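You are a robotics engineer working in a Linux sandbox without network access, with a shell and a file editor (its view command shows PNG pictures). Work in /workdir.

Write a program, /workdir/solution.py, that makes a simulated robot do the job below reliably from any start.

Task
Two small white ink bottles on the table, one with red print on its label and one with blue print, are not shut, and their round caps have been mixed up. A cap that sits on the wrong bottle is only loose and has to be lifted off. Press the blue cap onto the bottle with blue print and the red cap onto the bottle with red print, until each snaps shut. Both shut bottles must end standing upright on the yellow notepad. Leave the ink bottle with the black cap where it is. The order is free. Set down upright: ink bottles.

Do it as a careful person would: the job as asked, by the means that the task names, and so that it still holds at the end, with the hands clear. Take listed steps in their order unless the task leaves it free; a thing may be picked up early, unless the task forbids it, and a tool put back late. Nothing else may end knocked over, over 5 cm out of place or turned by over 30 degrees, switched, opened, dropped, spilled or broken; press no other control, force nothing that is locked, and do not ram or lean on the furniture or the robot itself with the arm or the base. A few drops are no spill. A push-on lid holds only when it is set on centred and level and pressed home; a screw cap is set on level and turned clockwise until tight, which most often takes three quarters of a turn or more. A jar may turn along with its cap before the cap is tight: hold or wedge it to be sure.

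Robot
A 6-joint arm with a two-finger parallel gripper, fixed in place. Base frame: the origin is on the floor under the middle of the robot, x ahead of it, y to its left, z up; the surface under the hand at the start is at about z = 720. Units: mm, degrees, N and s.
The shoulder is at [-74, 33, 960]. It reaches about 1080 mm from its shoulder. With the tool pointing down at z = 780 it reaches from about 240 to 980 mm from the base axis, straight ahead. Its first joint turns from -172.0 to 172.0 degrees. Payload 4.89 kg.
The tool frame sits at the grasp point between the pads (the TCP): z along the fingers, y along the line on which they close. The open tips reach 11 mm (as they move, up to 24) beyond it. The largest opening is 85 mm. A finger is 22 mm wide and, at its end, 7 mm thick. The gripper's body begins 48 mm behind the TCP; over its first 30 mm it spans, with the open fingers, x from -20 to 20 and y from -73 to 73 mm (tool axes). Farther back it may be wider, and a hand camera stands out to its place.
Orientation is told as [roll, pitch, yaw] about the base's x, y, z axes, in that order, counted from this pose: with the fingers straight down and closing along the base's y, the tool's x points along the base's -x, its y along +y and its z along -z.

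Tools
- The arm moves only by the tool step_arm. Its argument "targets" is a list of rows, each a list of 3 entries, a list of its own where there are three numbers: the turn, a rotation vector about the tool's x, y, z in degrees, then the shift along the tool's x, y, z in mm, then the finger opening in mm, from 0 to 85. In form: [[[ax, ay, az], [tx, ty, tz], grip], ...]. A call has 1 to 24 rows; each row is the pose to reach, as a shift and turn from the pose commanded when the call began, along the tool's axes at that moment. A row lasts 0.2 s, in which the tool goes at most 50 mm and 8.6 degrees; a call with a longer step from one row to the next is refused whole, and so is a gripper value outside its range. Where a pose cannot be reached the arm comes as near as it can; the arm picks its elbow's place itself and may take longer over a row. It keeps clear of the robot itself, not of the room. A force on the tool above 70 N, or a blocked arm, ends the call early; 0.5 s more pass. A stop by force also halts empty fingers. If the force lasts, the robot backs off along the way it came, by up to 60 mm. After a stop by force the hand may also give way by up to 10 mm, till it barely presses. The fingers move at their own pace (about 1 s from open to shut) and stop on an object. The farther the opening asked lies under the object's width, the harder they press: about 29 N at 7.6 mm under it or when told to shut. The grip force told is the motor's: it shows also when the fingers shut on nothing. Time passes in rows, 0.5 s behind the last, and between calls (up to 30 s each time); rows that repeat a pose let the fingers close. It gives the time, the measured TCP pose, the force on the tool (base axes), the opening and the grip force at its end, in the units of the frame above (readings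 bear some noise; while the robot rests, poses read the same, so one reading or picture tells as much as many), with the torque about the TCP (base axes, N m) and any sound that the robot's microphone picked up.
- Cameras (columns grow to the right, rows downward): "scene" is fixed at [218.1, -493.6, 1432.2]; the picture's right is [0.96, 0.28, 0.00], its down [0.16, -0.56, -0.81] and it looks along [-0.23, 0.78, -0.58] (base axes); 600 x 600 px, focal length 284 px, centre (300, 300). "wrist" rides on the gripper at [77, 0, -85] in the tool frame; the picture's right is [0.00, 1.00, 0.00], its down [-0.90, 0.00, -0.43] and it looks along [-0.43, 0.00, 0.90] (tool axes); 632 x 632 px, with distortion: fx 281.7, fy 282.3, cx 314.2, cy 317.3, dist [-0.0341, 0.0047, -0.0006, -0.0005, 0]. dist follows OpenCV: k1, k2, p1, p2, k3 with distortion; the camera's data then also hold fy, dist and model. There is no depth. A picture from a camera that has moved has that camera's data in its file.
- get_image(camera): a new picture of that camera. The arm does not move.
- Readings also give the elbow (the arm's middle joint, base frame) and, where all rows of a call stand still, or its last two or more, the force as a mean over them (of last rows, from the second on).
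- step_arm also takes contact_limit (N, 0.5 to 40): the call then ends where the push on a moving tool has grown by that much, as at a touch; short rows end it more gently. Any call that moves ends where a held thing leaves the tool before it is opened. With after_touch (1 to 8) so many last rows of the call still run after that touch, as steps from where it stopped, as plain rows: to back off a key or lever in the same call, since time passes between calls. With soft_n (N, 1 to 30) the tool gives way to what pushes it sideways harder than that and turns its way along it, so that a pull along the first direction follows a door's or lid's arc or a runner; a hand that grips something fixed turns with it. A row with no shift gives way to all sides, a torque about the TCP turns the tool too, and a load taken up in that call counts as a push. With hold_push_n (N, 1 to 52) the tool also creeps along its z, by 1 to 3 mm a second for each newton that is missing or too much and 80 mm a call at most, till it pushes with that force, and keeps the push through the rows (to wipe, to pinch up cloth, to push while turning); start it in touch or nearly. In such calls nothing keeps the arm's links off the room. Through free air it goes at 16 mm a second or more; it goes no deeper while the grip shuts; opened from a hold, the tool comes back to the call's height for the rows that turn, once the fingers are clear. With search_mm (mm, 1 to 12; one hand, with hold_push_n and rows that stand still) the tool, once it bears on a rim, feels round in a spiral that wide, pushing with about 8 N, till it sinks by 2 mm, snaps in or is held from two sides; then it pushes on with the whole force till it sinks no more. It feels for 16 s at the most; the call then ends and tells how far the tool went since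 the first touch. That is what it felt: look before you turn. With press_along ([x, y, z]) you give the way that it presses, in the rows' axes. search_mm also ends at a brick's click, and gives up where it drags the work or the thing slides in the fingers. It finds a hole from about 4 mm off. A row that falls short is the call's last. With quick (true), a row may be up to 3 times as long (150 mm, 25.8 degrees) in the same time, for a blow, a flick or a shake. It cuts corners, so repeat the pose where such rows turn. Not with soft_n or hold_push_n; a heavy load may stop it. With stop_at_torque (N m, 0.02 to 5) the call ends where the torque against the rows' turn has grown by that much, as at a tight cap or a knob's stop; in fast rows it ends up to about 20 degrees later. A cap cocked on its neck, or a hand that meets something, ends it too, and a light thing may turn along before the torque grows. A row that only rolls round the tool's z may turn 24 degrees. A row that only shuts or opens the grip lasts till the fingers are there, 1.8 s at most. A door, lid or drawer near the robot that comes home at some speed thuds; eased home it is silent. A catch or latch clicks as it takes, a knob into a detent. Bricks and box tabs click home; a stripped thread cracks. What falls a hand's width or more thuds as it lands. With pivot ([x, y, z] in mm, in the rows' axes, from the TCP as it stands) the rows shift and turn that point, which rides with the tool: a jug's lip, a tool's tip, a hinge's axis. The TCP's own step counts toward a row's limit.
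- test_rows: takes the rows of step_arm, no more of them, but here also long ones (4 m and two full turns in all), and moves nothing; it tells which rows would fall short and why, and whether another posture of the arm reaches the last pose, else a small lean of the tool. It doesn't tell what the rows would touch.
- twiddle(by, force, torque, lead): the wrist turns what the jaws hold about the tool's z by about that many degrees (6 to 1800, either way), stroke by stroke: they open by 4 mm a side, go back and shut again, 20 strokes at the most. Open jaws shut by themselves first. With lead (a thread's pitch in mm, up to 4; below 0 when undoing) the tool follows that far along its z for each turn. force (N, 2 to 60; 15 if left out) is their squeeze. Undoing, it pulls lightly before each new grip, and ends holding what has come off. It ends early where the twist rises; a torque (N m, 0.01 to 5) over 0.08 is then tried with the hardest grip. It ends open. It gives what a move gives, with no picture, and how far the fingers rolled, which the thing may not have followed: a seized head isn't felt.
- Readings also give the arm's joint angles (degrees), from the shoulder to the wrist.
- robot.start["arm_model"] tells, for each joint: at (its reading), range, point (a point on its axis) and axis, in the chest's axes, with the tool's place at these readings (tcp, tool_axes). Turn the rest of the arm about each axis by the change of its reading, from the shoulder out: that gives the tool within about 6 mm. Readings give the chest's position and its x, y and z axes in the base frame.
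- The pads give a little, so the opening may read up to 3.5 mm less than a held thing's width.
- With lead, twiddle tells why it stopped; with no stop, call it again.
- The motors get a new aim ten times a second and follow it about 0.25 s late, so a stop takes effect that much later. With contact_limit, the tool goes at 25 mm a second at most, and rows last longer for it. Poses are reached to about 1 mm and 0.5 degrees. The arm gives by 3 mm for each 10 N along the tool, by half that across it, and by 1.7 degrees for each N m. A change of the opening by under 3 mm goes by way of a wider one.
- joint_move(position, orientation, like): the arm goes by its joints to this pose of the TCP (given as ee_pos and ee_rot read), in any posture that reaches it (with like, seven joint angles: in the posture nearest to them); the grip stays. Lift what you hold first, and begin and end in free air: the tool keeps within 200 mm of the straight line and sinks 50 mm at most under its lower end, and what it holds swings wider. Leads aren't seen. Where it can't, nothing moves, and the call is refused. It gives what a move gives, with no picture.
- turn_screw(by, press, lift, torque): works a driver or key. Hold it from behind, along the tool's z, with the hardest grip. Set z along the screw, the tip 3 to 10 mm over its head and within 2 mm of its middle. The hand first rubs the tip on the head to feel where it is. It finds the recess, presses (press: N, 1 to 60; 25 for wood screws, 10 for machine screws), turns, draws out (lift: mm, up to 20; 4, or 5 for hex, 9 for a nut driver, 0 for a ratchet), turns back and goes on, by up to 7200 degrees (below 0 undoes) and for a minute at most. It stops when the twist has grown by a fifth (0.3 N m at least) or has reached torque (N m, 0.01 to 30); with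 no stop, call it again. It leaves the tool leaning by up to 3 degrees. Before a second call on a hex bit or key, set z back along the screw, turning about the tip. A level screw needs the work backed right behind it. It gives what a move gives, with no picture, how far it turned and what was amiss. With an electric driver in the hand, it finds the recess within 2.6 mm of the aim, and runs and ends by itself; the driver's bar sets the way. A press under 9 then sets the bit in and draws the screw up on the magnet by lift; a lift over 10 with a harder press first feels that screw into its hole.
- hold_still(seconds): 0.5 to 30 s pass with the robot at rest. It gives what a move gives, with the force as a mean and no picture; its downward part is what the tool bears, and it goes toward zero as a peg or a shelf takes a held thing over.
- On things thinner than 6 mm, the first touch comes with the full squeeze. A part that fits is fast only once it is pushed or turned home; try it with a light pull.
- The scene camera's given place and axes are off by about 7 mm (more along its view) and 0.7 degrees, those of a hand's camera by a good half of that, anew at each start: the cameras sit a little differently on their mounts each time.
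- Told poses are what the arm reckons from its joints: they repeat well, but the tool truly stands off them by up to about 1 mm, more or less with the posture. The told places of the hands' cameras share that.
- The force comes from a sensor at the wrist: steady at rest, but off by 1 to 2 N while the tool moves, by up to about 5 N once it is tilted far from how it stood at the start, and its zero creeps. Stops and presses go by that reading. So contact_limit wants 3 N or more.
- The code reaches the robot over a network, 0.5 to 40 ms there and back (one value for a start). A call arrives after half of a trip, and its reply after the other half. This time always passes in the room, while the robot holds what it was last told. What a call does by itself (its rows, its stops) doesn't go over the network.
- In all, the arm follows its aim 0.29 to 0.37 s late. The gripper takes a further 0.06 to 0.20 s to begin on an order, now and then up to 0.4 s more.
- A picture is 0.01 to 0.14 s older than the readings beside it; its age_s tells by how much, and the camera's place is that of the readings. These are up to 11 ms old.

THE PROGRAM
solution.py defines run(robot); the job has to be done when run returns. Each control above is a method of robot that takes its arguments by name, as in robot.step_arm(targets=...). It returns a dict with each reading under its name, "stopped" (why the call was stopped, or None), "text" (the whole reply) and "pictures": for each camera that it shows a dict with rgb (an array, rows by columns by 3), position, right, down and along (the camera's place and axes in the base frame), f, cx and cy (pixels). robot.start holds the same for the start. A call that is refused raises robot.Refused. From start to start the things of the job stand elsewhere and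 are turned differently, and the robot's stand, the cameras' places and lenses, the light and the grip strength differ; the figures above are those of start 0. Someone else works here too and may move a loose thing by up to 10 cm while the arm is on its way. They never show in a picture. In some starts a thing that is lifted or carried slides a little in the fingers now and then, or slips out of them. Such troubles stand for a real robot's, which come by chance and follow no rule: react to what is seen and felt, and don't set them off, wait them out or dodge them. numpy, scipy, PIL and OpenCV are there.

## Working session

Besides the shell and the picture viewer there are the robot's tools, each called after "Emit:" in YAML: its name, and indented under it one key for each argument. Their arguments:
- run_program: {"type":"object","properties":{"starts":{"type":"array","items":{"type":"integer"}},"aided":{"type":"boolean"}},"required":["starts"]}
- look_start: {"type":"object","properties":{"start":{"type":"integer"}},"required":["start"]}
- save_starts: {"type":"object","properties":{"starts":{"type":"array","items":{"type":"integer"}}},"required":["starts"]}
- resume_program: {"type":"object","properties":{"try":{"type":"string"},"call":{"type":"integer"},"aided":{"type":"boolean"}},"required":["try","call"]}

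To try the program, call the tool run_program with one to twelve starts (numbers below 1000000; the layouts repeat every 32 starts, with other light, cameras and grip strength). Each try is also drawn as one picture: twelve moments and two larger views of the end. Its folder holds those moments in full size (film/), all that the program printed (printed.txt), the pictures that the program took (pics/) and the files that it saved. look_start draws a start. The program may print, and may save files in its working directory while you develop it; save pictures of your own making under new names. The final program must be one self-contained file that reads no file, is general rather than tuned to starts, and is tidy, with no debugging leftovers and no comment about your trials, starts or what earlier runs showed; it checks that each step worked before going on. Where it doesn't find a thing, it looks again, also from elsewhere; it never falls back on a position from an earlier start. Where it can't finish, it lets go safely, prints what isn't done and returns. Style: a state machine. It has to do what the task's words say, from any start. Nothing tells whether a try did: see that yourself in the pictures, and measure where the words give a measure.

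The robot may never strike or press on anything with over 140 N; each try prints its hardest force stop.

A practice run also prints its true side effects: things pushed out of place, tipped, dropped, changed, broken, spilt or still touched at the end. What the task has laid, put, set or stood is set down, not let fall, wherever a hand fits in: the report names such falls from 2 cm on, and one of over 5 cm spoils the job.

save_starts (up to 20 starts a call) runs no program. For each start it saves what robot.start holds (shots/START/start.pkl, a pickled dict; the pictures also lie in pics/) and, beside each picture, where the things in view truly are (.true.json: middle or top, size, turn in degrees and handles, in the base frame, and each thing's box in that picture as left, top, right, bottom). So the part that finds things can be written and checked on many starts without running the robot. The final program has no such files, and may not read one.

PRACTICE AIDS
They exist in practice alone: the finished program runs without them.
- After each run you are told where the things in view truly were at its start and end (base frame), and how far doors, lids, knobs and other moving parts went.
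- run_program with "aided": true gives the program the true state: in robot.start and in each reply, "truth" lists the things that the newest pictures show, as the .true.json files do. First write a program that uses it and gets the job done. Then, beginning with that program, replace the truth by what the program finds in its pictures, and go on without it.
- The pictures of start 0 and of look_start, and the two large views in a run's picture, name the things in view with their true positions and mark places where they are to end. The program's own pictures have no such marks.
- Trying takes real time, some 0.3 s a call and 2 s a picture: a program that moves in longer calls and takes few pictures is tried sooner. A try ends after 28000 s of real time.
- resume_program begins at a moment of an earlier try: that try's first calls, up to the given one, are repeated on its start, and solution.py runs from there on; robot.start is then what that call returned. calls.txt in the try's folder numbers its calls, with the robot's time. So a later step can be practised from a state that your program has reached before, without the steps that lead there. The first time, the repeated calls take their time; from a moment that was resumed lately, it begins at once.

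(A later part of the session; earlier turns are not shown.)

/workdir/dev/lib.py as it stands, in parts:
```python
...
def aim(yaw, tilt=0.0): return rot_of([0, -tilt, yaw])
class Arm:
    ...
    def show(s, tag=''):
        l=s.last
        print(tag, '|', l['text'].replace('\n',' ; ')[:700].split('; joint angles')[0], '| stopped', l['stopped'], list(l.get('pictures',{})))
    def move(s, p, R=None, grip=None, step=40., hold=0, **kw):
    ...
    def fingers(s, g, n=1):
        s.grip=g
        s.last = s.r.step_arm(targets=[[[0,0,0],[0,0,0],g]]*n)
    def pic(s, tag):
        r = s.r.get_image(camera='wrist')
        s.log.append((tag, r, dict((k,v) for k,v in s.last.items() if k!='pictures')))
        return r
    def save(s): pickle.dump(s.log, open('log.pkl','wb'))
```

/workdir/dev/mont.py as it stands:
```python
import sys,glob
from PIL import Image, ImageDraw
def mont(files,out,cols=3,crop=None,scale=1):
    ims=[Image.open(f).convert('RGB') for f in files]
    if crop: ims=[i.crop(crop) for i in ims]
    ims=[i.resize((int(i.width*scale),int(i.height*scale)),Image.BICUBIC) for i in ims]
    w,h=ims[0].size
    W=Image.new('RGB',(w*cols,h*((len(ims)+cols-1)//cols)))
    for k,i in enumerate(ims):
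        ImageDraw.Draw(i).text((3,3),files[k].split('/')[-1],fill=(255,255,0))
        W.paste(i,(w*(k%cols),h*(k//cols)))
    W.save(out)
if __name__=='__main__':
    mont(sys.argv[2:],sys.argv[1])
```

View /tmp/a.png

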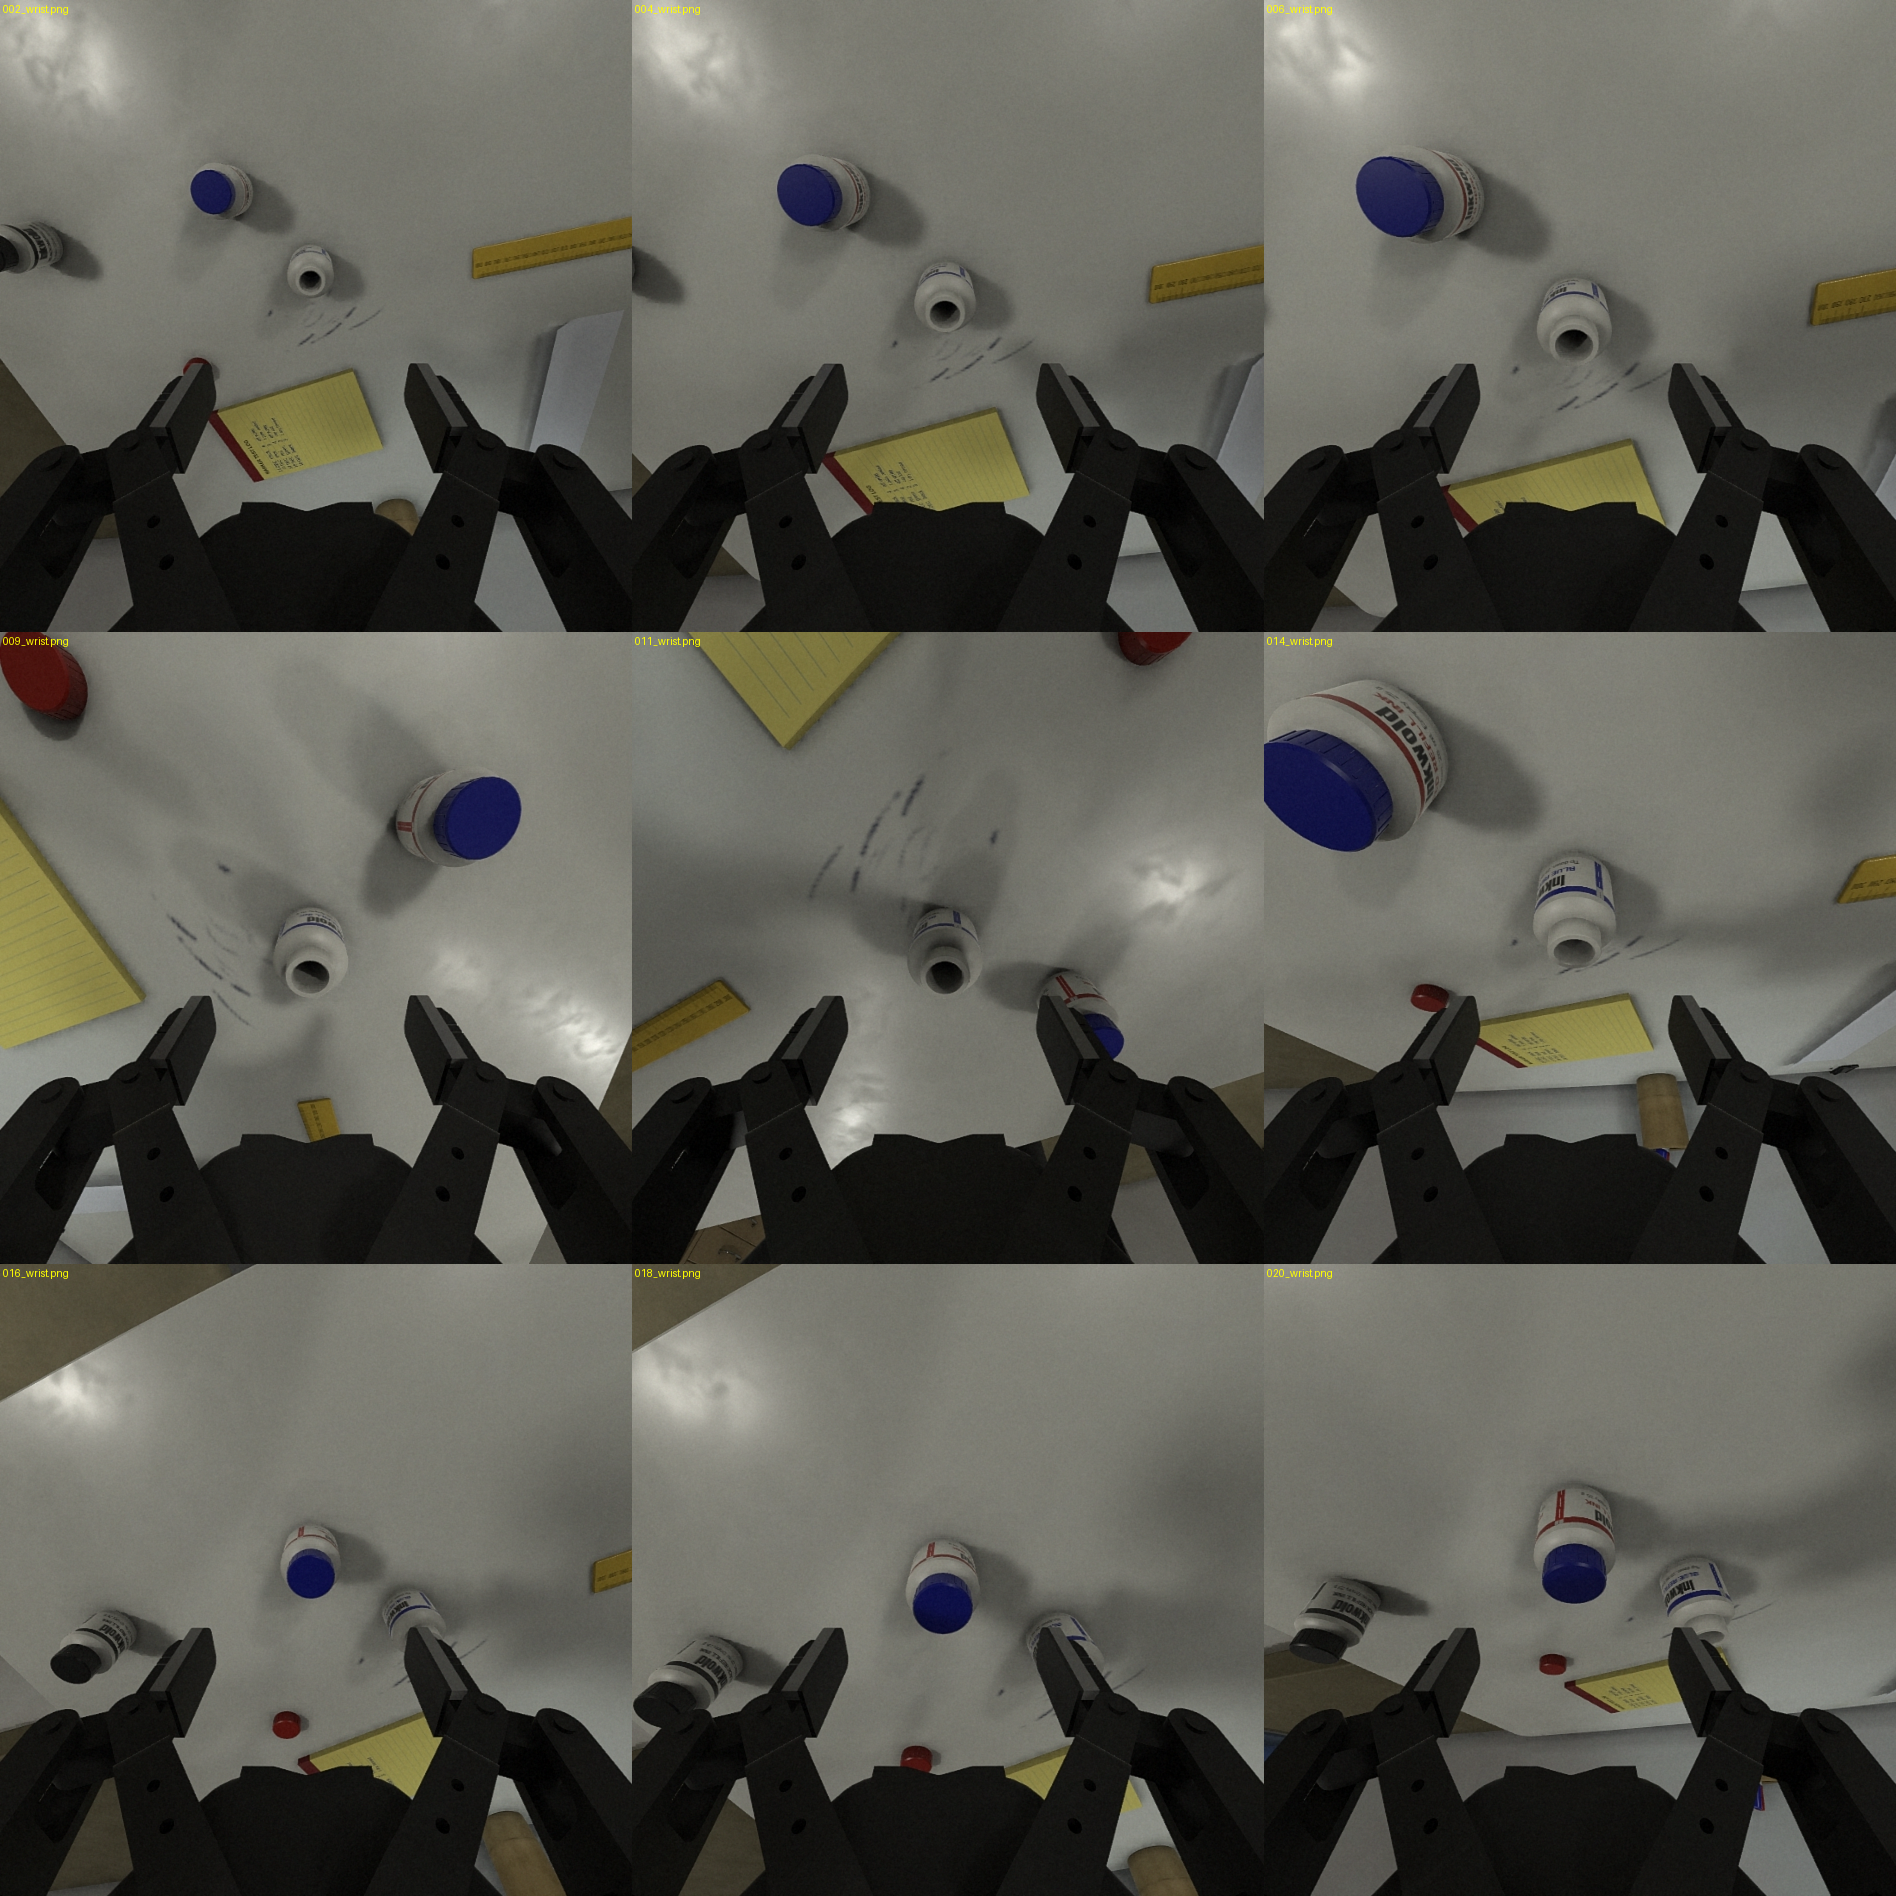

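View /tmp/b.png

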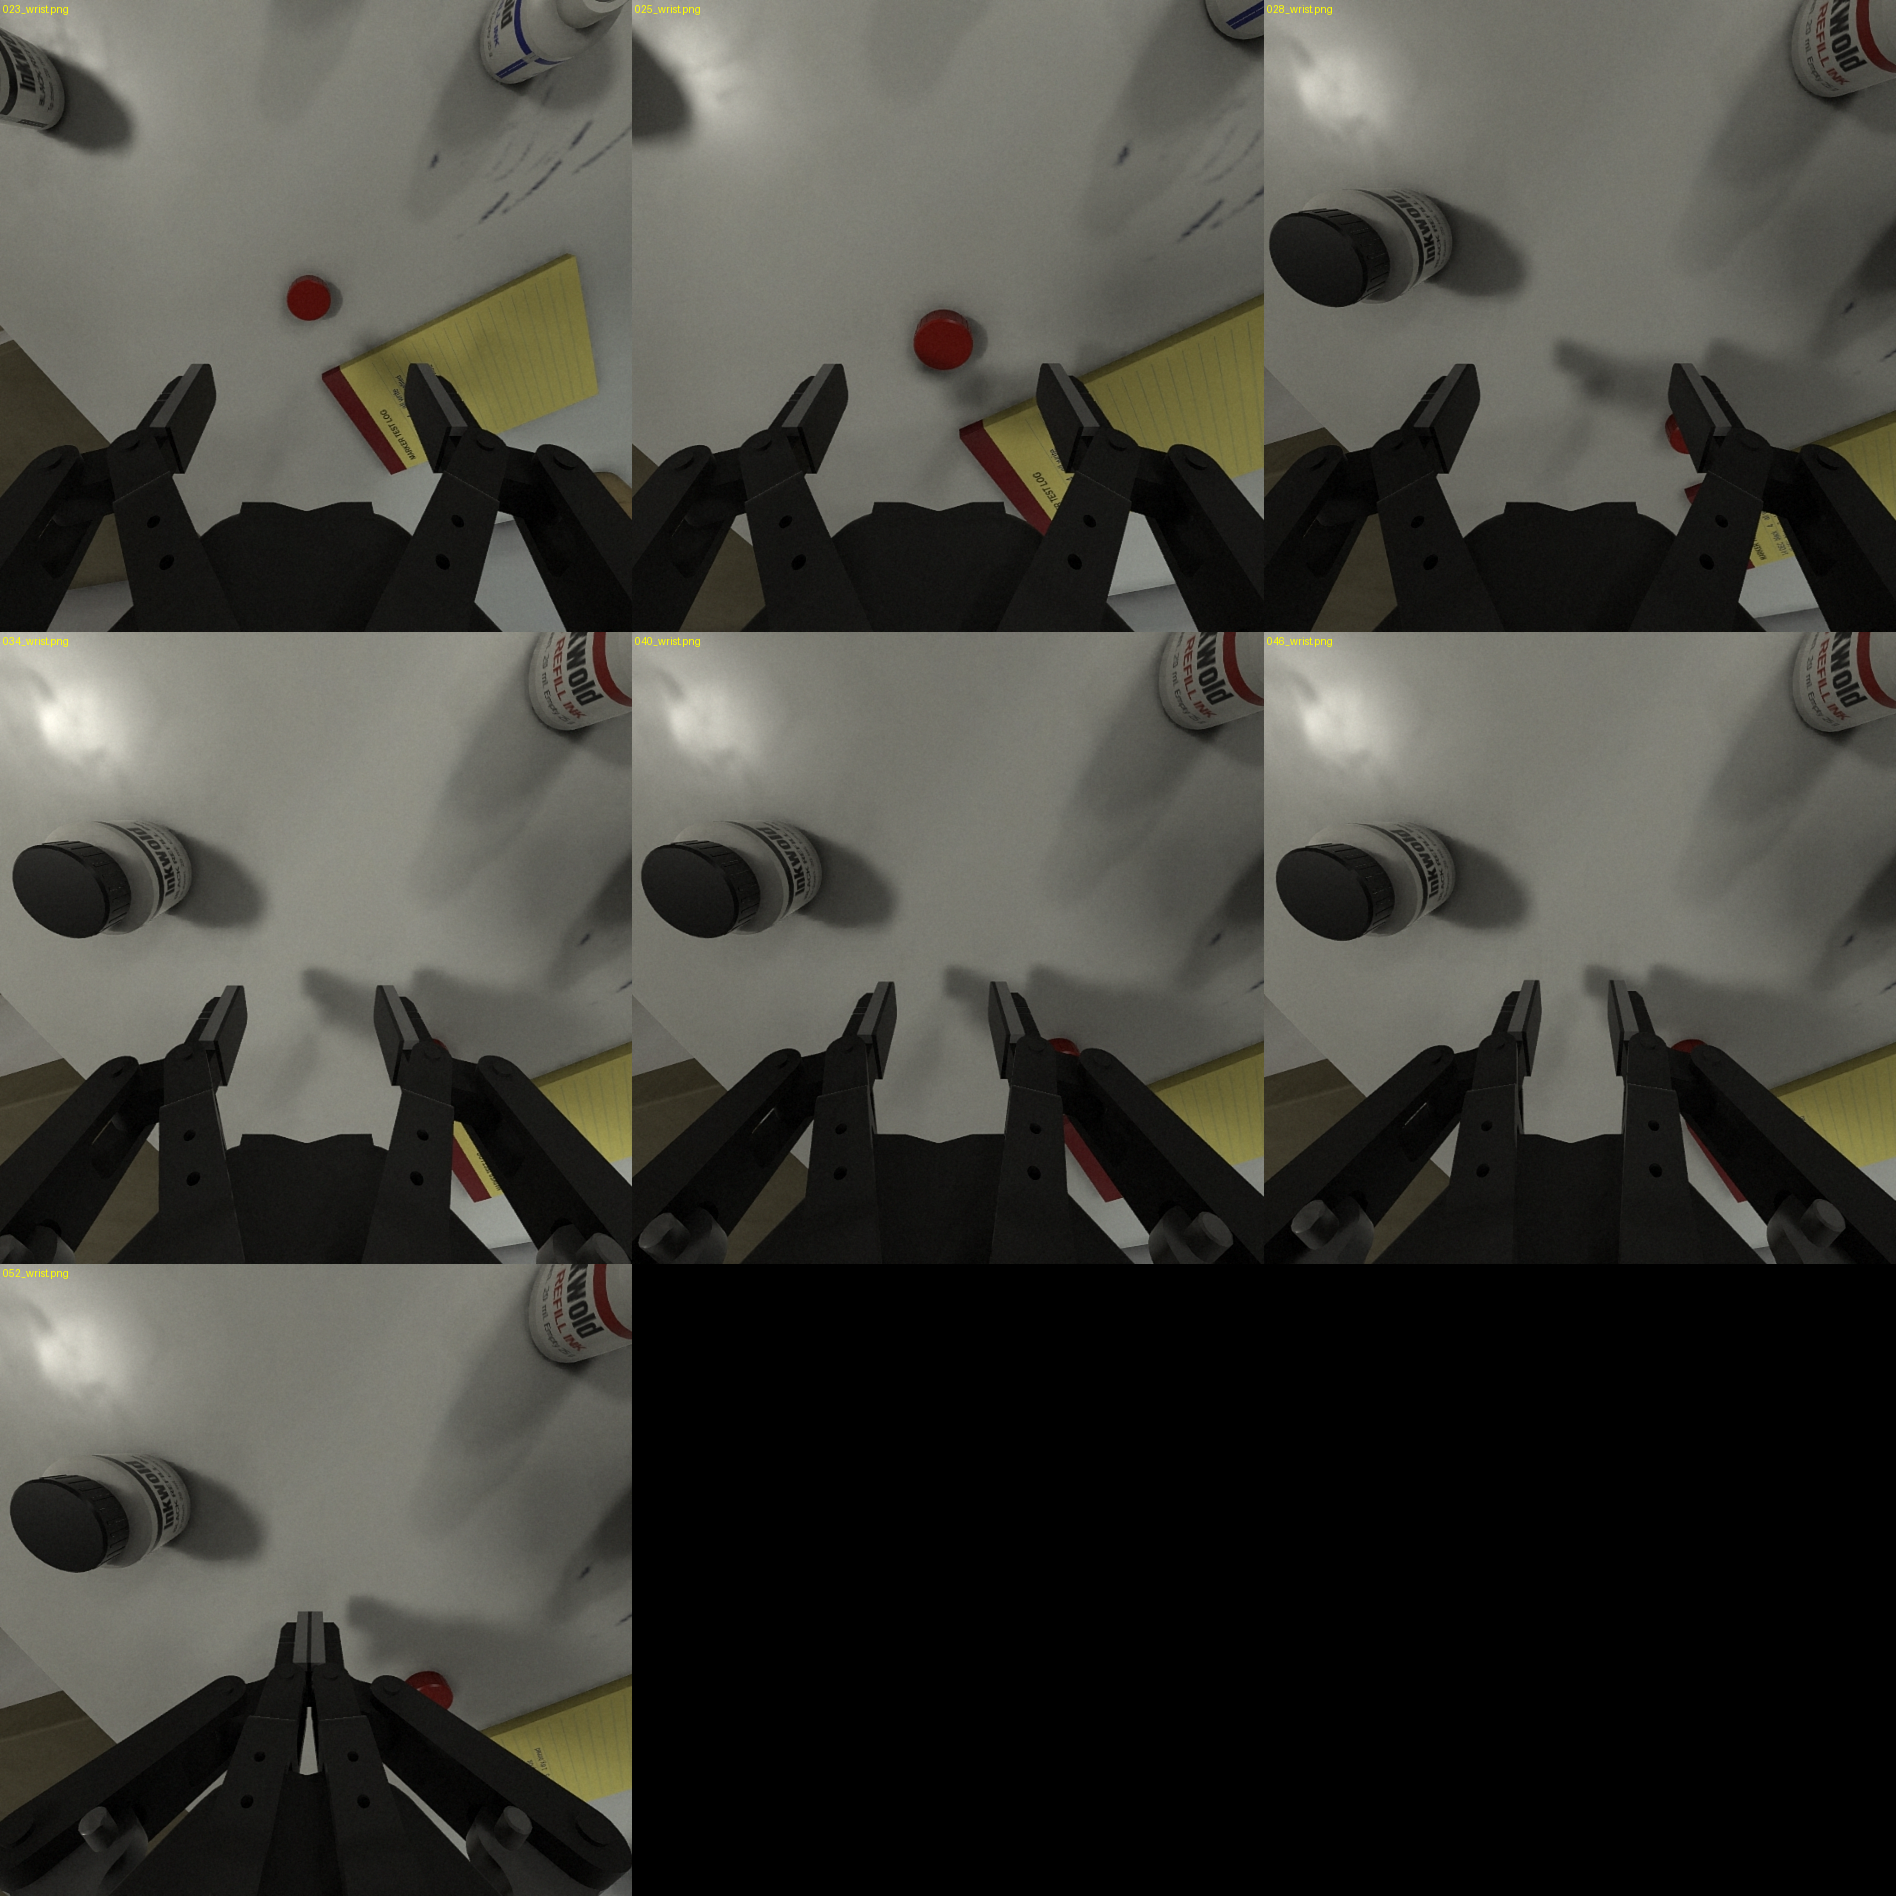

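```bash
cd /workdir; cat >> dev/lib.py <<'E'
def brief(l):
    extra=[x for x in l['text'].split('\n') if not x.startswith(('time_s','ee_','ft_f','torque','grip_w','finger_f','joint','elbow','chest'))]
    return '%.1f p%s r%s f%s t%s g%.1f/%.1f %s'%(l['time_s'],l['ee_pos'],l['ee_rot'],l['ft_force'],l['torque'],l['grip_width'],l['finger_force'],extra)
Arm.show=lambda s,tag='': print(tag,brief(s.last))
def tr(l): return [(t['name'][-3:],t['centre'],t.get('tilt'),t.get('foot_top_z')) for t in l['truth'] if 'pot' in t['name']]
E
cat dev/lib.py > solution.py; cat >> solution.py <<'E'
def run(robot):
    a = Arm(robot)
    B = np.array([137,565,776.]); C=np.array([200,480,778.]); D=np.array([300,670,733.])
    R=aim(70)
    a.move(C+[0,0,60], R, grip=50); a.show('m1')
    for i in range(4):
        a.move(C+[0,0,60], R); a.show('corr')
    a.move(C+[0,0,12.5], R, step=10); a.show('down')
    a.move(C+[0,0,12.5], R, step=10); a.show('corr')
    a.fingers(0); a.show('grip'); a.pic('gripped')
    a.move(C+[0,0,45], R, step=10); a.show('up'); print(tr(a.pic('lifted')))
    a.move(B+[0,0,47], R, step=20); a.show('over'); print(tr(a.pic('over')))
    a.move(B+[0,0,29], R, step=10); a.show('low');a.move(B+[0,0,29], R); a.show('corr'); print(tr(a.pic('low')))
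    for k in range(30):
        a.last=robot.step_arm(targets=[[[0,0,0],[0,0,1.0],0]]); a.show('step %d'%k)
        if a.last['ft_force'][2]>45: break
    print(tr(a.pic('pressed')))
    a.move(B+[0,0,35], R, step=5); a.show('up'); print(tr(a.pic('pulled')))
    a.last=robot.hold_still(seconds=1); a.show('weigh'); print(a.last.keys())
    a.move(B+[0,0,5], R, step=2, contact_limit=4); a.show('down')
    a.fingers(50); a.move(B+[0,0,60], R); print(tr(a.pic('end')))
    a.save()
E
```

```text
(no output)
```

Emit:
run_program:
  starts: [0]
  aided: true

```text
start 0: the program ran to its end; ended at 49 s after 54 calls; force stops 0; side effects: none; picture: runs/003_start0/film.png
truly, at the start (base frame, mm): ink refill pot middle [137.0, 565.0, 748.0], turned -46.0 degrees; ink refill pot middle [200.0, 480.0, 748.0], turned 0.0 degrees; test log pad middle [198.0, 796.0, 724.0], turned -79.0 degrees; refill pot cap middle [200.0, 480.0, 772.0], turned 0.0 degrees; ruler middle [-190.0, 588.0, 721.0], turned 2.0 degrees; refill pot cap middle [300.0, 670.0, 727.0], turned 0.0 degrees; refill pot cap middle [410.0, 490.0, 772.0], turned 0.0 degrees; ink refill pot middle [410.0, 490.0, 748.0], turned 0.0 degrees
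truly, at the end (base frame, mm): ink refill pot middle [136.0, 564.0, 748.0], turned -48.0 degrees; ink refill pot middle [200.0, 480.0, 748.0], turned 0.0 degrees; test log pad middle [198.0, 796.0, 724.0], turned -79.0 degrees; refill pot cap middle [136.0, 564.0, 772.0], turned -4.0 degrees; refill pot cap middle [300.0, 670.0, 727.0], turned 0.0 degrees; refill pot cap middle [410.0, 490.0, 772.0], turned 0.0 degrees; ink refill pot middle [410.0, 490.0, 748.0], turned 0.0 degrees; ruler middle [-190.0, 588.0, 721.0], turned 2.0 degrees; paper strip middle [-176.0, 831.0, 724.0], its own corners [[-222.0, 682.0, 720.0], [-129.0, 683.0, 738.0], [-132.0, 980.0, 733.0], [-226.0, 979.0, 720.0]], 100% lying open

step 22 35.5 p[137.4, 565.9, 789.8] r[0.0, -0.3, 70.0] f[0.1, -0.8, 18.7] t[-0.01, 0.03, 0.05] g31.5/28.6 []
step 23 36.4 p[137.5, 566.0, 788.7] r[0.0, -0.4, 70.0] f[0.2, -1.2, 19.1] t[0.02, 0.01, 0.04] g31.5/29.0 []
step 24 37.3 p[137.5, 566.1, 788.6] r[0.0, -0.4, 70.0] f[-0.4, -2.5, 25.1] t[-0.08, 0.03, 0.01] g31.5/28.5 []
step 25 38.1 p[137.5, 566.2, 788.5] r[0.0, -0.4, 70.0] f[-0.4, -1.7, 23.7] t[-0.06, -0.02, 0.01] g31.5/28.5 []
step 26 39.0 p[137.6, 566.4, 788.4] r[0.0, -0.4, 70.0] f[-0.5, -2.4, 25.8] t[-0.06, 0.02, 0.03] g31.5/28.8 []
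step 27 39.9 p[137.6, 566.5, 788.3] r[0.0, -0.5, 70.0] f[-0.7, -2.6, 25.5] t[0.02, -0.02, 0.02] g31.5/28.9 []
step 28 40.8 p[137.7, 566.5, 788.0] r[0.1, -0.6, 70.0] f[-1.4, -1.2, 27.3] t[0.02, 0.01, 0.03] g31.5/28.1 []
step 29 41.6 p[137.7, 566.5, 787.9] r[0.0, -0.4, 70.0] f[-1.0, -4.7, 31.2] t[-0.06, 0.06, 0.05] g31.5/28.7 []
[('pot', [137.0, 566.0, 748.0], 0, [720.0, 776.0]), ('pot', [200.0, 480.0, 748.0], 0, [720.0, 776.0]), ('cap', [137.0, 566.0, 772.0], 0, [765.0, 779.0]), ('cap', [300.0, 670.0, 727.0], 0, [720.0, 733.0]), ('cap', [410.0, 490.0, 772.0], 0, [765.0, 779.0]), ('pot', [410.0, 490.0, 748.0], 0, [720.0, 776.0])]
up 43.3 p[136.4, 563.6, 797.5] r[0.1, 0.3, 70.0] f[0.5, -0.3, -0.8] t[0.05, 0.08, -0.01] g31.5/28.2 []
[('pot', [136.0, 563.0, 757.0], 1, [729.0, 786.0]), ('pot', [200.0, 480.0, 748.0], 0, [720.0, 776.0]), ('cap', [136.0, 563.0, 781.0], 1, [774.0, 788.0]), ('cap', [300.0, 670.0, 727.0], 0, [720.0, 733.0]), ('cap', [410.0, 490.0, 772.0], 0, [765.0, 779.0]), ('pot', [410.0, 490.0, 748.0], 0, [720.0, 776.0])]
weigh 44.9 p[136.5, 563.7, 797.6] r[0.1, 0.3, 70.0] f[0.4, -0.3, -0.5] t[0.04, 0.06, -0.01] g31.5/29.0 ['mean force: [0.49, -0.27, -0.75]']
dict_keys(['stopped', 'text', 'time_s', 'ee_pos', 'ee_rot', 'ft_force', 'mean force', 'torque', 'grip_width', 'finger_force', 'joint angles', 'elbow', 'chest position', 'chest axes', 'truth', 'pictures'])
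down 46.9 p[136.6, 564.0, 788.2] r[0.1, 0.2, 70.0] f[-0.1, 0.2, 0.1] t[0.01, -0.02, 0.0] g31.5/29.0 ["stopped in row 8: the force on the tool changed by as much as was asked; the commanded pose now lies on the row's line, as far along as the tool got"]
[('pot', [136.0, 564.0, 748.0], 0, [720.0, 776.0]), ('pot', [200.0, 480.0, 748.0], 0, [720.0, 776.0]), ('cap', [136.0, 564.0, 772.0], 0, [765.0, 779.0]), ('cap', [300.0, 670.0, 727.0], 0, [720.0, 733.0]), ('cap', [410.0, 490.0, 772.0], 0, [765.0, 779.0]), ('pot', [410.0, 490.0, 748.0], 0, [720.0, 776.0])]
```

```bash
cd /workdir; d=$(ls -d runs/* | tail -1); cut -c1-420 $d/printed.txt;  python3 dev/mont.py /tmp/a.png $(ls $d/pics/*wrist.png | sed -n 2,10p)
```

```text
m1 2.5 p[200.3, 480.8, 837.8] r[-0.1, 0.1, 70.0] f[-0.5, -0.1, 0.5] t[0.02, -0.06, 0.01] g50.4/0.0 []
corr 3.4 p[199.3, 479.4, 837.7] r[-0.2, 0.0, 70.0] f[-0.2, 0.4, -0.2] t[-0.04, -0.01, 0.01] g50.4/0.1 []
corr 4.3 p[199.9, 479.7, 838.6] r[0.4, -0.1, 70.0] f[-0.5, 0.3, 0.1] t[-0.04, -0.06, 0.01] g50.4/0.1 []
corr 5.1 p[201.1, 479.8, 837.6] r[0.3, -0.1, 70.0] f[-0.4, 0.2, 0.0] t[-0.02, -0.05, 0.01] g50.4/0.1 []
corr 6.0 p[199.8, 480.5, 838.4] r[-0.4, 0.1, 70.0] f[0.2, -0.2, -0.1] t[0.03, 0.03, 0.0] g50.4/0.1 []
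down 7.7 p[199.2, 479.5, 790.1] r[-0.1, -0.1, 70.0] f[0.1, -0.1, 0.2] t[0.01, 0.03, 0.02] g50.4/0.1 []
corr 8.6 p[200.2, 479.8, 790.2] r[0.0, -0.2, 70.0] f[-0.1, -0.2, 0.0] t[0.02, -0.02, 0.02] g50.4/0.0 []
grip 10.0 p[200.1, 480.1, 790.2] r[0.1, -0.1, 70.0] f[0.0, 0.2, 0.7] t[-0.01, 0.01, 0.0] g31.9/28.7 ['mean force: [-0.05, 0.09, 0.36]']
up 11.5 p[200.0, 480.3, 823.0] r[-0.2, 0.3, 70.0] f[-0.1, -0.4, -0.2] t[0.07, -0.01, -0.01] g31.9/28.2 []
[('pot', [137.0, 565.0, 748.0], 0, [720.0, 776.0]), ('pot', [200.0, 480.0, 748.0], 0, [720.0, 776.0]), ('cap', [200.0, 480.0, 804.0], 1, [798.0, 811.0]), ('cap', [410.0, 490.0, 772.0], 0, [765.0, 779.0]), ('pot', [410.0, 490.0, 748.0], 0, [720.0, 776.0]), ('cap', [300.0, 670.0, 727.0], 0, [720.0, 733.0])]
over 13.4 p[136.5, 564.9, 824.0] r[0.0, 0.0, 70.0] f[0.5, -0.4, 0.1] t[0.07, 0.07, 0.0] g31.9/29.0 []
[('pot', [137.0, 565.0, 748.0], 0, [720.0, 776.0]), ('pot', [200.0, 480.0, 748.0], 0, [720.0, 776.0]), ('cap', [136.0, 565.0, 805.0], 1, [798.0, 812.0]), ('cap', [300.0, 670.0, 727.0], 0, [720.0, 733.0]), ('cap', [410.0, 490.0, 772.0], 0, [765.0, 779.0]), ('pot', [410.0, 490.0, 748.0], 0, [720.0, 776.0])]
low 14.5 p[137.4, 565.4, 805.1] r[0.0, 0.0, 70.0] f[0.1, -0.3, 0.4] t[0.03, 0.02, 0.0] g31.9/28.1 []
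corr 15.4 p[137.4, 565.4, 805.2] r[0.0, 0.0, 70.0] f[-0.1, -0.3, 0.3] t[0.03, 0.0, 0.0] g31.9/28.6 []
[('pot', [137.0, 565.0, 748.0], 0, [720.0, 776.0]), ('pot', [200.0, 480.0, 748.0], 0, [720.0, 776.0]), ('cap', [137.0, 565.0, 787.0], 1, [780.0, 793.0]), ('cap', [300.0, 670.0, 727.0], 0, [720.0, 733.0]), ('cap', [410.0, 490.0, 772.0], 0, [765.0, 779.0]), ('pot', [410.0, 490.0, 748.0], 0, [720.0, 776.0])]
step 0 16.3 p[137.3, 565.3, 804.3] r[0.0, 0.0, 70.0] f[0.0, 0.0, 0.1] t[0.01, 0.02, 0.02] g31.9/28.6 []
step 1 17.2 p[137.3, 565.1, 803.1] r[0.0, 0.0, 70.0] f[0.0, -0.3, 0.2] t[0.04, 0.01, 0.01] g31.9/29.0 []
step 2 18.0 p[137.1, 565.3, 802.0] r[0.0, 0.0, 70.0] f[-0.4, -0.6, 0.4] t[0.08, -0.05, 0.01] g31.9/28.3 []
step 3 18.9 p[137.3, 565.3, 801.1] r[0.0, 0.0, 70.0] f[-0.4, -0.5, 0.2] t[0.08, -0.05, 0.0] g31.9/28.7 []
step 4 19.8 p[137.3, 565.4, 800.2] r[0.0, 0.0, 70.0] f[-0.1, -0.5, 0.5] t[0.08, 0.0, 0.02] g31.9/28.6 []
step 5 20.7 p[137.4, 565.0, 799.0] r[0.0, 0.0, 70.0] f[0.0, -0.6, 0.2] t[0.09, 0.02, 0.01] g31.9/28.8 []
step 6 21.5 p[137.2, 565.2, 798.1] r[0.0, 0.0, 70.0] f[0.1, -0.5, 0.5] t[0.07, 0.03, 0.02] g31.9/28.6 []
step 7 22.4 p[137.1, 565.2, 796.9] r[0.0, 0.0, 70.0] f[0.1, -0.3, 0.3] t[0.05, 0.03, 0.01] g31.9/28.3 []
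step 8 23.3 p[137.3, 565.2, 796.0] r[0.0, 0.0, 70.0] f[-0.2, -0.3, 0.3] t[0.05, -0.01, 0.01] g31.9/29.3 []
step 9 24.1 p[137.2, 565.3, 795.0] r[0.0, 0.0, 70.0] f[-0.5, -0.2, 0.0] t[0.04, -0.06, 0.01] g31.9/28.5 []
step 10 25.0 p[137.2, 565.0, 794.0] r[0.0, 0.0, 70.0] f[0.0, -0.1, 0.0] t[0.01, 0.0, 0.01] g31.9/28.6 []
step 11 25.9 p[137.5, 565.3, 793.0] r[0.0, 0.0, 70.0] f[0.1, -0.3, 0.1] t[0.05, 0.03, 0.0] g31.9/28.7 []
step 12 26.8 p[137.3, 565.3, 791.9] r[0.0, 0.0, 70.0] f[0.0, -0.2, 0.5] t[0.03, -0.01, 0.01] g31.9/28.9 []
step 13 27.6 p[137.3, 565.4, 791.8] r[0.0, 0.0, 70.0] f[0.1, -0.5, 2.8] t[0.05, 0.01, 0.01] g31.9/29.1 []
step 14 28.5 p[137.3, 565.4, 791.6] r[0.0, -0.1, 70.0] f[0.0, -0.7, 5.3] t[0.03, 0.01, 0.01] g31.9/29.1 []
step 15 29.4 p[137.4, 565.6, 791.5] r[0.0, -0.1, 70.0] f[-0.2, -1.0, 7.7] t[0.02, 0.01, 0.02] g31.9/29.3 []
step 16 30.3 p[137.6, 565.5, 791.4] r[0.0, -0.2, 70.0] f[-0.7, 0.3, 9.8] t[0.02, 0.04, 0.02] g31.9/29.0 []
step 17 31.1 p[137.1, 565.2, 790.5] r[-0.2, -0.1, 70.0] f[1.0, -1.4, 10.3] t[-0.01, -0.05, 0.02] g31.5/28.7 ['heard: snap']
step 18 32.0 p[137.3, 565.4, 790.5] r[-0.1, -0.1, 70.0] f[-0.3, -1.6, 10.6] t[-0.01, -0.02, 0.01] g31.5/29.0 []
step 19 32.9 p[137.3, 565.6, 790.4] r[-0.1, -0.1, 70.0] f[-0.7, -1.8, 12.8] t[-0.05, 0.02, 0.01] g31.5/28.3 []
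step 20 33.8 p[137.4, 565.8, 790.3] r[0.0, -0.2, 70.0] f[-0.7, -2.8, 16.8] t[0.03, 0.03, 0.03] g31.5/29.1 []
step 21 34.6 p[137.4, 565.8, 790.2] r[0.0, -0.3, 70.0] f[0.4, -1.0, 17.2] t[0.05, 0.06, 0.02] g31.5/29.2 []
step 22 35.5 p[137.4, 565.9, 789.8] r[0.0, -0.3, 70.0] f[0.1, -0.8, 18.7] t[-0.01, 0.03, 0.05] g31.5/28.6 []
step 23 36.4 p[137.5, 566.0, 788.7] r[0.0, -0.4, 70.0] f[0.2, -1.2, 19.1] t[0.02, 0.01, 0.04] g31.5/29.0 []
step 24 37.3 p[137.5, 566.1, 788.6] r[0.0, -0.4, 70.0] f[-0.4, -2.5, 25.1] t[-0.08, 0.03, 0.01] g31.5/28.5 []
step 25 38.1 p[137.5, 566.2, 788.5] r[0.0, -0.4, 70.0] f[-0.4, -1.7, 23.7] t[-0.06, -0.02, 0.01] g31.5/28.5 []
step 26 39.0 p[137.6, 566.4, 788.4] r[0.0, -0.4, 70.0] f[-0.5, -2.4, 25.8] t[-0.06, 0.02, 0.03] g31.5/28.8 []
step 27 39.9 p[137.6, 566.5, 788.3] r[0.0, -0.5, 70.0] f[-0.7, -2.6, 25.5] t[0.02, -0.02, 0.02] g31.5/28.9 []
step 28 40.8 p[137.7, 566.5, 788.0] r[0.1, -0.6, 70.0] f[-1.4, -1.2, 27.3] t[0.02, 0.01, 0.03] g31.5/28.1 []
step 29 41.6 p[137.7, 566.5, 787.9] r[0.0, -0.4, 70.0] f[-1.0, -4.7, 31.2] t[-0.06, 0.06, 0.05] g31.5/28.7 []
[('pot', [137.0, 566.0, 748.0], 0, [720.0, 776.0]), ('pot', [200.0, 480.0, 748.0], 0, [720.0, 776.0]), ('cap', [137.0, 566.0, 772.0], 0, [765.0, 779.0]), ('cap', [300.0, 670.0, 727.0], 0, [720.0, 733.0]), ('cap', [410.0, 490.0, 772.0], 0, [765.0, 779.0]), ('pot', [410.0, 490.0, 748.0], 0, [720.0, 776.0])]
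up 43.3 p[136.4, 563.6, 797.5] r[0.1, 0.3, 70.0] f[0.5, -0.3, -0.8] t[0.05, 0.08, -0.01] g31.5/28.2 []
[('pot', [136.0, 563.0, 757.0], 1, [729.0, 786.0]), ('pot', [200.0, 480.0, 748.0], 0, [720.0, 776.0]), ('cap', [136.0, 563.0, 781.0], 1, [774.0, 788.0]), ('cap', [300.0, 670.0, 727.0], 0, [720.0, 733.0]), ('cap', [410.0, 490.0, 772.0], 0, [765.0, 779.0]), ('pot', [410.0, 490.0, 748.0], 0, [720.0, 776.0])]
weigh 44.9 p[136.5, 563.7, 797.6] r[0.1, 0.3, 70.0] f[0.4, -0.3, -0.5] t[0.04, 0.06, -0.01] g31.5/29.0 ['mean force: [0.49, -0.27, -0.75]']
dict_keys(['stopped', 'text', 'time_s', 'ee_pos', 'ee_rot', 'ft_force', 'mean force', 'torque', 'grip_width', 'finger_force', 'joint angles', 'elbow', 'chest position', 'chest axes', 'truth', 'pictures'])
down 46.9 p[136.6, 564.0, 788.2] r[0.1, 0.2, 70.0] f[-0.1, 0.2, 0.1] t[0.01, -0.02, 0.0] g31.5/29.0 ["stopped in row 8: the force on the tool changed by as much as was asked; the commanded pose now lies on the row's line, as far along as the tool got"]
[('pot', [136.0, 564.0, 748.0], 0, [720.0, 776.0]), ('pot', [200.0, 480.0, 748.0], 0, [720.0, 776.0]), ('cap', [136.0, 564.0, 772.0], 0, [765.0, 779.0]), ('cap', [300.0, 670.0, 727.0], 0, [720.0, 733.0]), ('cap', [410.0, 490.0, 772.0], 0, [765.0, 779.0]), ('pot', [410.0, 490.0, 748.0], 0, [720.0, 776.0])]
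```

View /tmp/a.png

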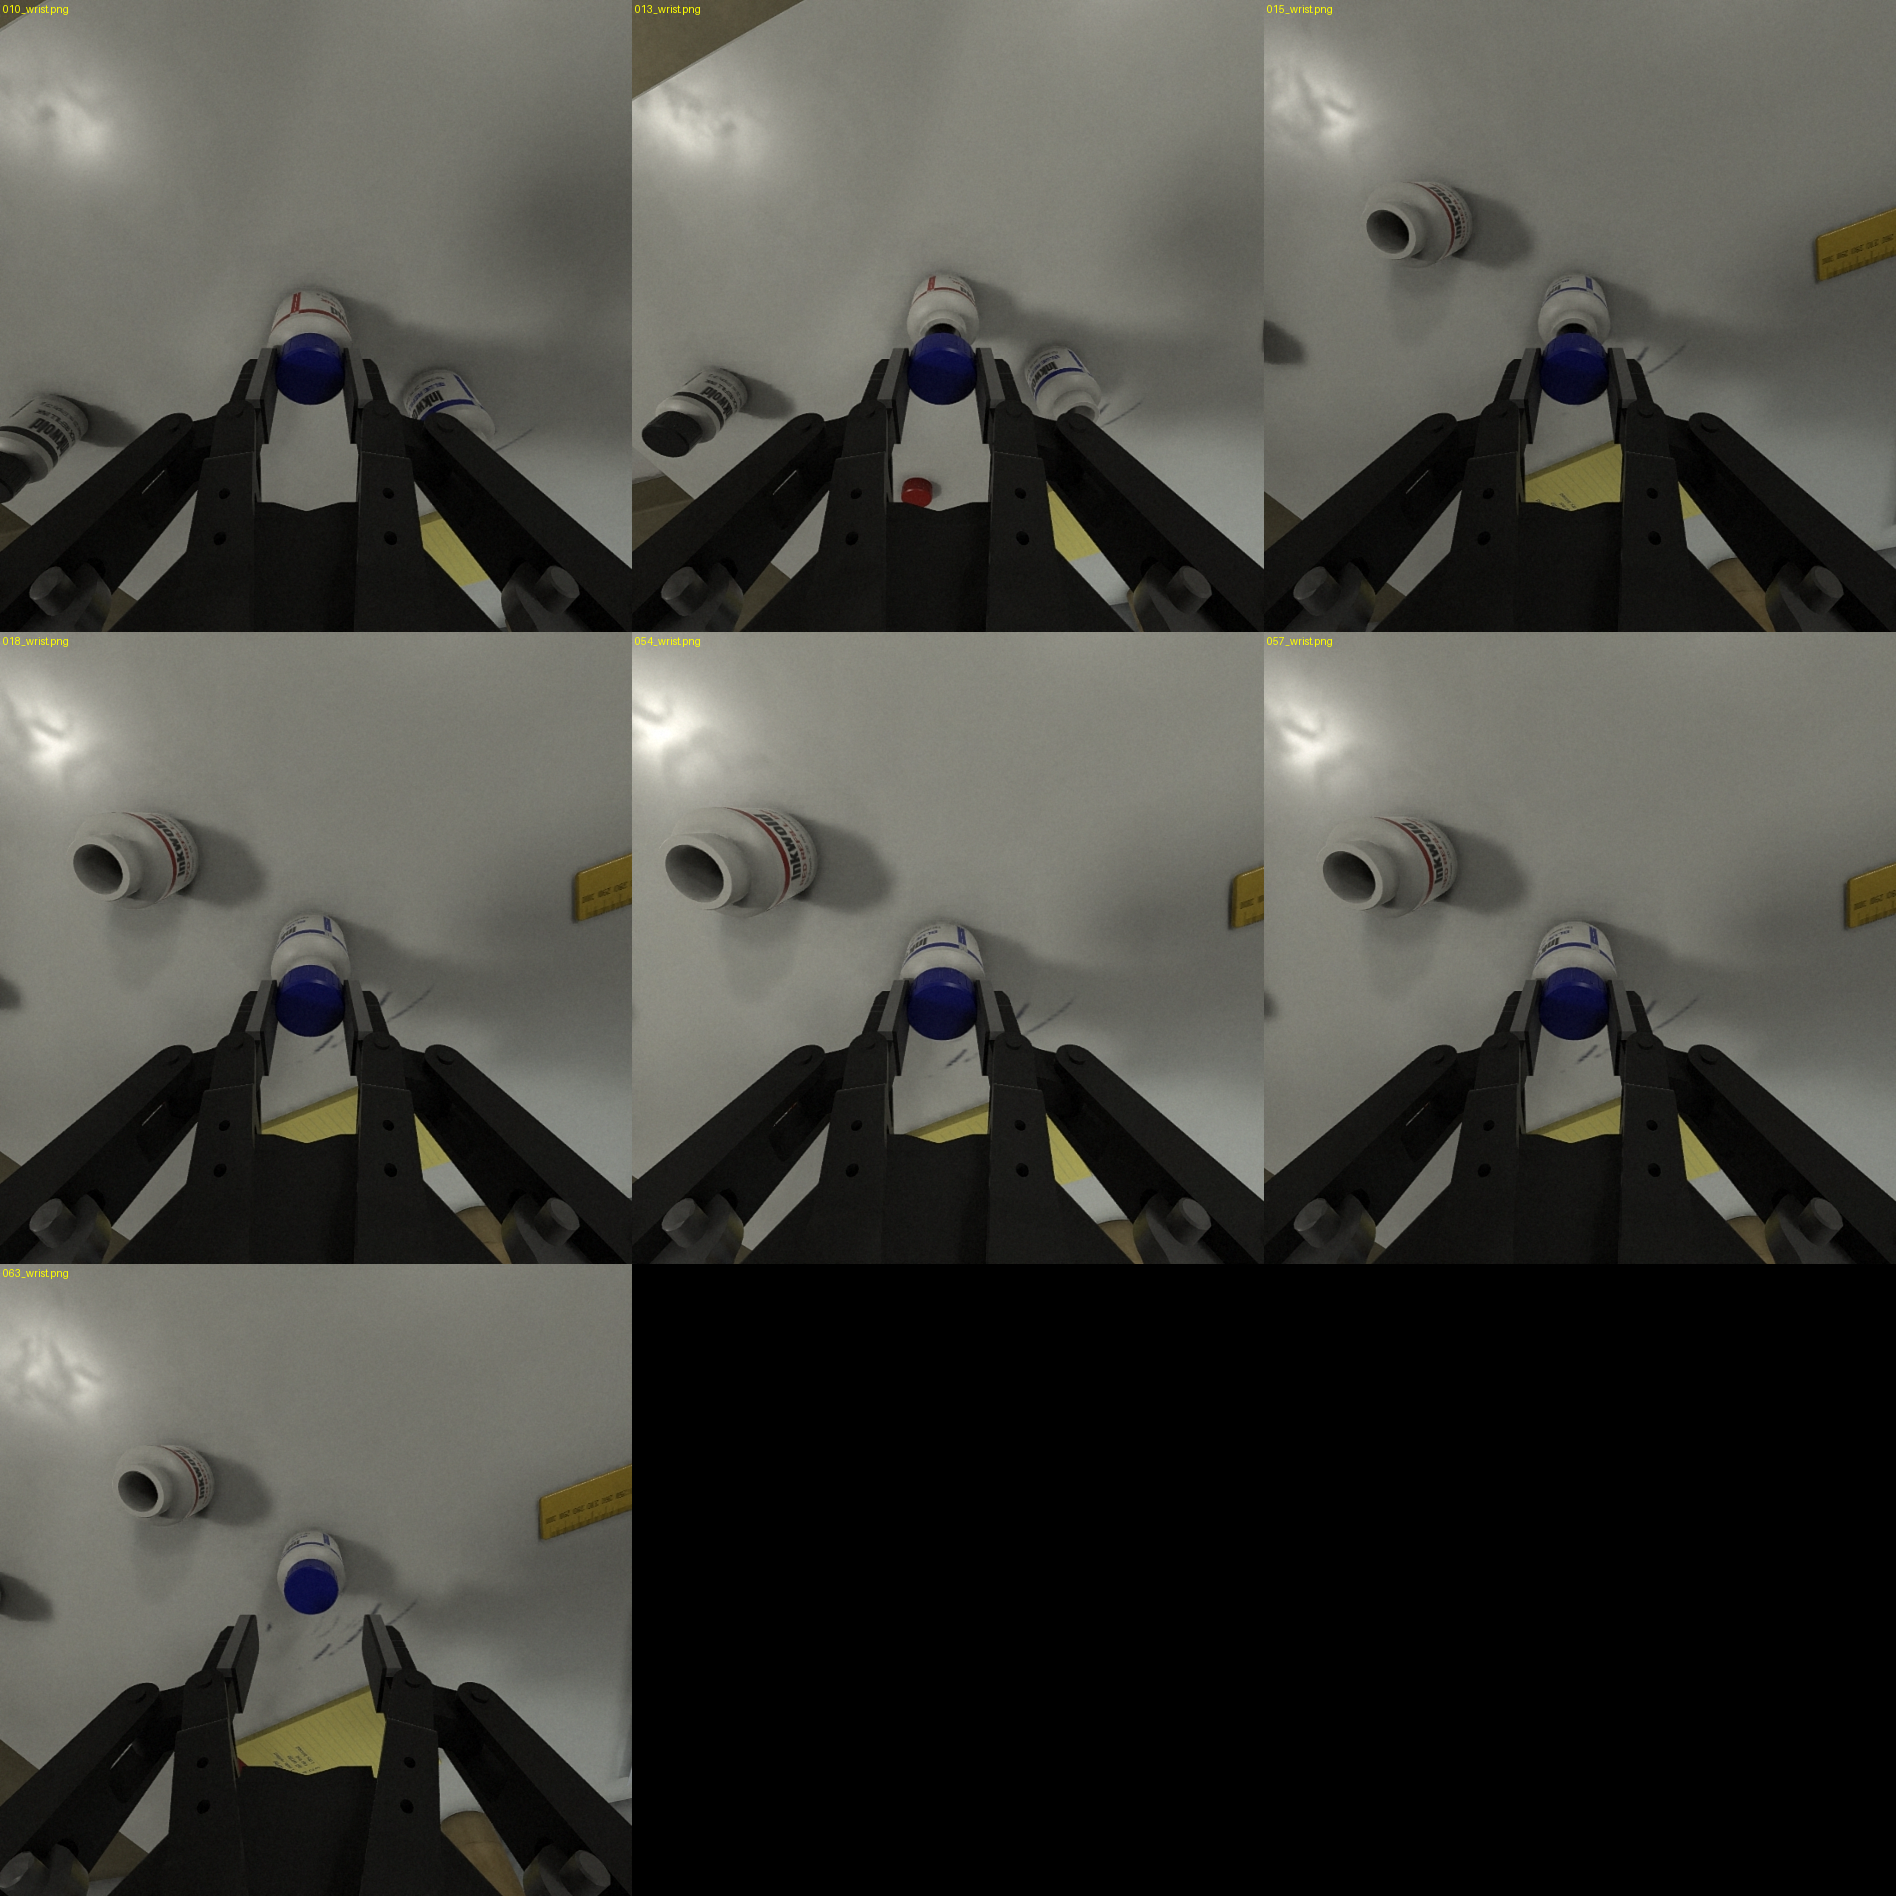

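```bash
cd /workdir; cat >> dev/lib.py <<'E'
class CArm(Arm):
    """tracks the commanded pose"""
    def __init__(s, robot):
        super().__init__(robot); s.cp=s.p; s.cR=s.R
    def go(s,p,R=None,grip=None,step=40.,hold=0,**kw):
        if grip is not None: s.grip=grip
        while True:
            d = s.cR.T @ (np.array(p,float) - s.cp); a = np.zeros(3) if R is None else Rot.from_matrix(s.cR.T @ R).as_rotvec(degrees=True)
            if np.linalg.norm(a)<1e-6: a=np.zeros(3)
            n = max(1, int(np.ceil(max(np.linalg.norm(d)/step, np.linalg.norm(a)/8))))
            m = min(n, 24-hold)
            rows = [[(a*k/n).tolist(), (d*k/n).tolist(), s.grip] for k in range(1, m+1)]
            rows += [rows[-1]]*hold
            s.last = s.r.step_arm(targets=rows, **kw)
            if s.last['stopped']:
                u=s.cR@d; t=np.clip((s.p-s.cp)@u/max(u@u,1e-9),0,1)
            else: t=m/n
            s.cp=s.cp+s.cR@d*t; s.cR=s.cR@Rot.from_rotvec(a*t,degrees=True).as_matrix()
            if m == n or s.last['stopped']: return s.last
    def err(s): return np.round(s.p-s.cp,2), np.round(Rot.from_matrix(s.R@s.cR.T).as_rotvec(degrees=True),2)
E
cat dev/lib.py > solution.py; cat >> solution.py <<'E'
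def run(robot):
    a = CArm(robot)
    B = np.array([137,565,776.]); C=np.array([200,480,778.]); D=np.array([300,670,733.])
    R=aim(70)
    a.go(C+[0,0,100], R, grip=50); print(a.err())
    for L in (0,0.3,2,5,10,20,50):
        for i in range(4):
            a.go(C+[0,0,100+L*((i+1)%2)], step=10); print(L,a.err())
    for L in (1,10):
        for i in range(4):
            a.go(C+[0,0,100], aim(70+L*((i+1)%2))); print('rot',L,a.err())
    for i in range(3):
        a.go(C+[0,0,100+10*((i+1)%2)], hold=3); print('hold',a.err())
    a.go(C+[0,0,12.5], step=10); a.show('down')
    a.fingers(0); a.show('grip'); off=a.p-C
    a.go(C+[0,0,35], step=10)
    a.go(B+[0,0,37], step=20)
    for o in ([0.7,0],[1.2,0],[0,1.7],[2.2,0],[0,3],[4,0]):
        bb=[t for t in a.last['truth'] if t['name']=='ink refill pot' and abs(t['centre'][0]-137)<20][0]['centre']
        q=np.array([bb[0],bb[1],778])+[off[0],off[1],0]+R@np.array([o[0],o[1],0])
        a.go(q+[0,0,28], step=10)
        a.go(q+[0,0,27], step=10)
        a.go(q+[0,0,10], step=1.5,contact_limit=3); a.show(str(o)+str(q)); print(tr(a.pic('c'))[:3])
        a.go(q+[0,0,30], step=5)
    a.save()
E
```

```text
(no output)
```

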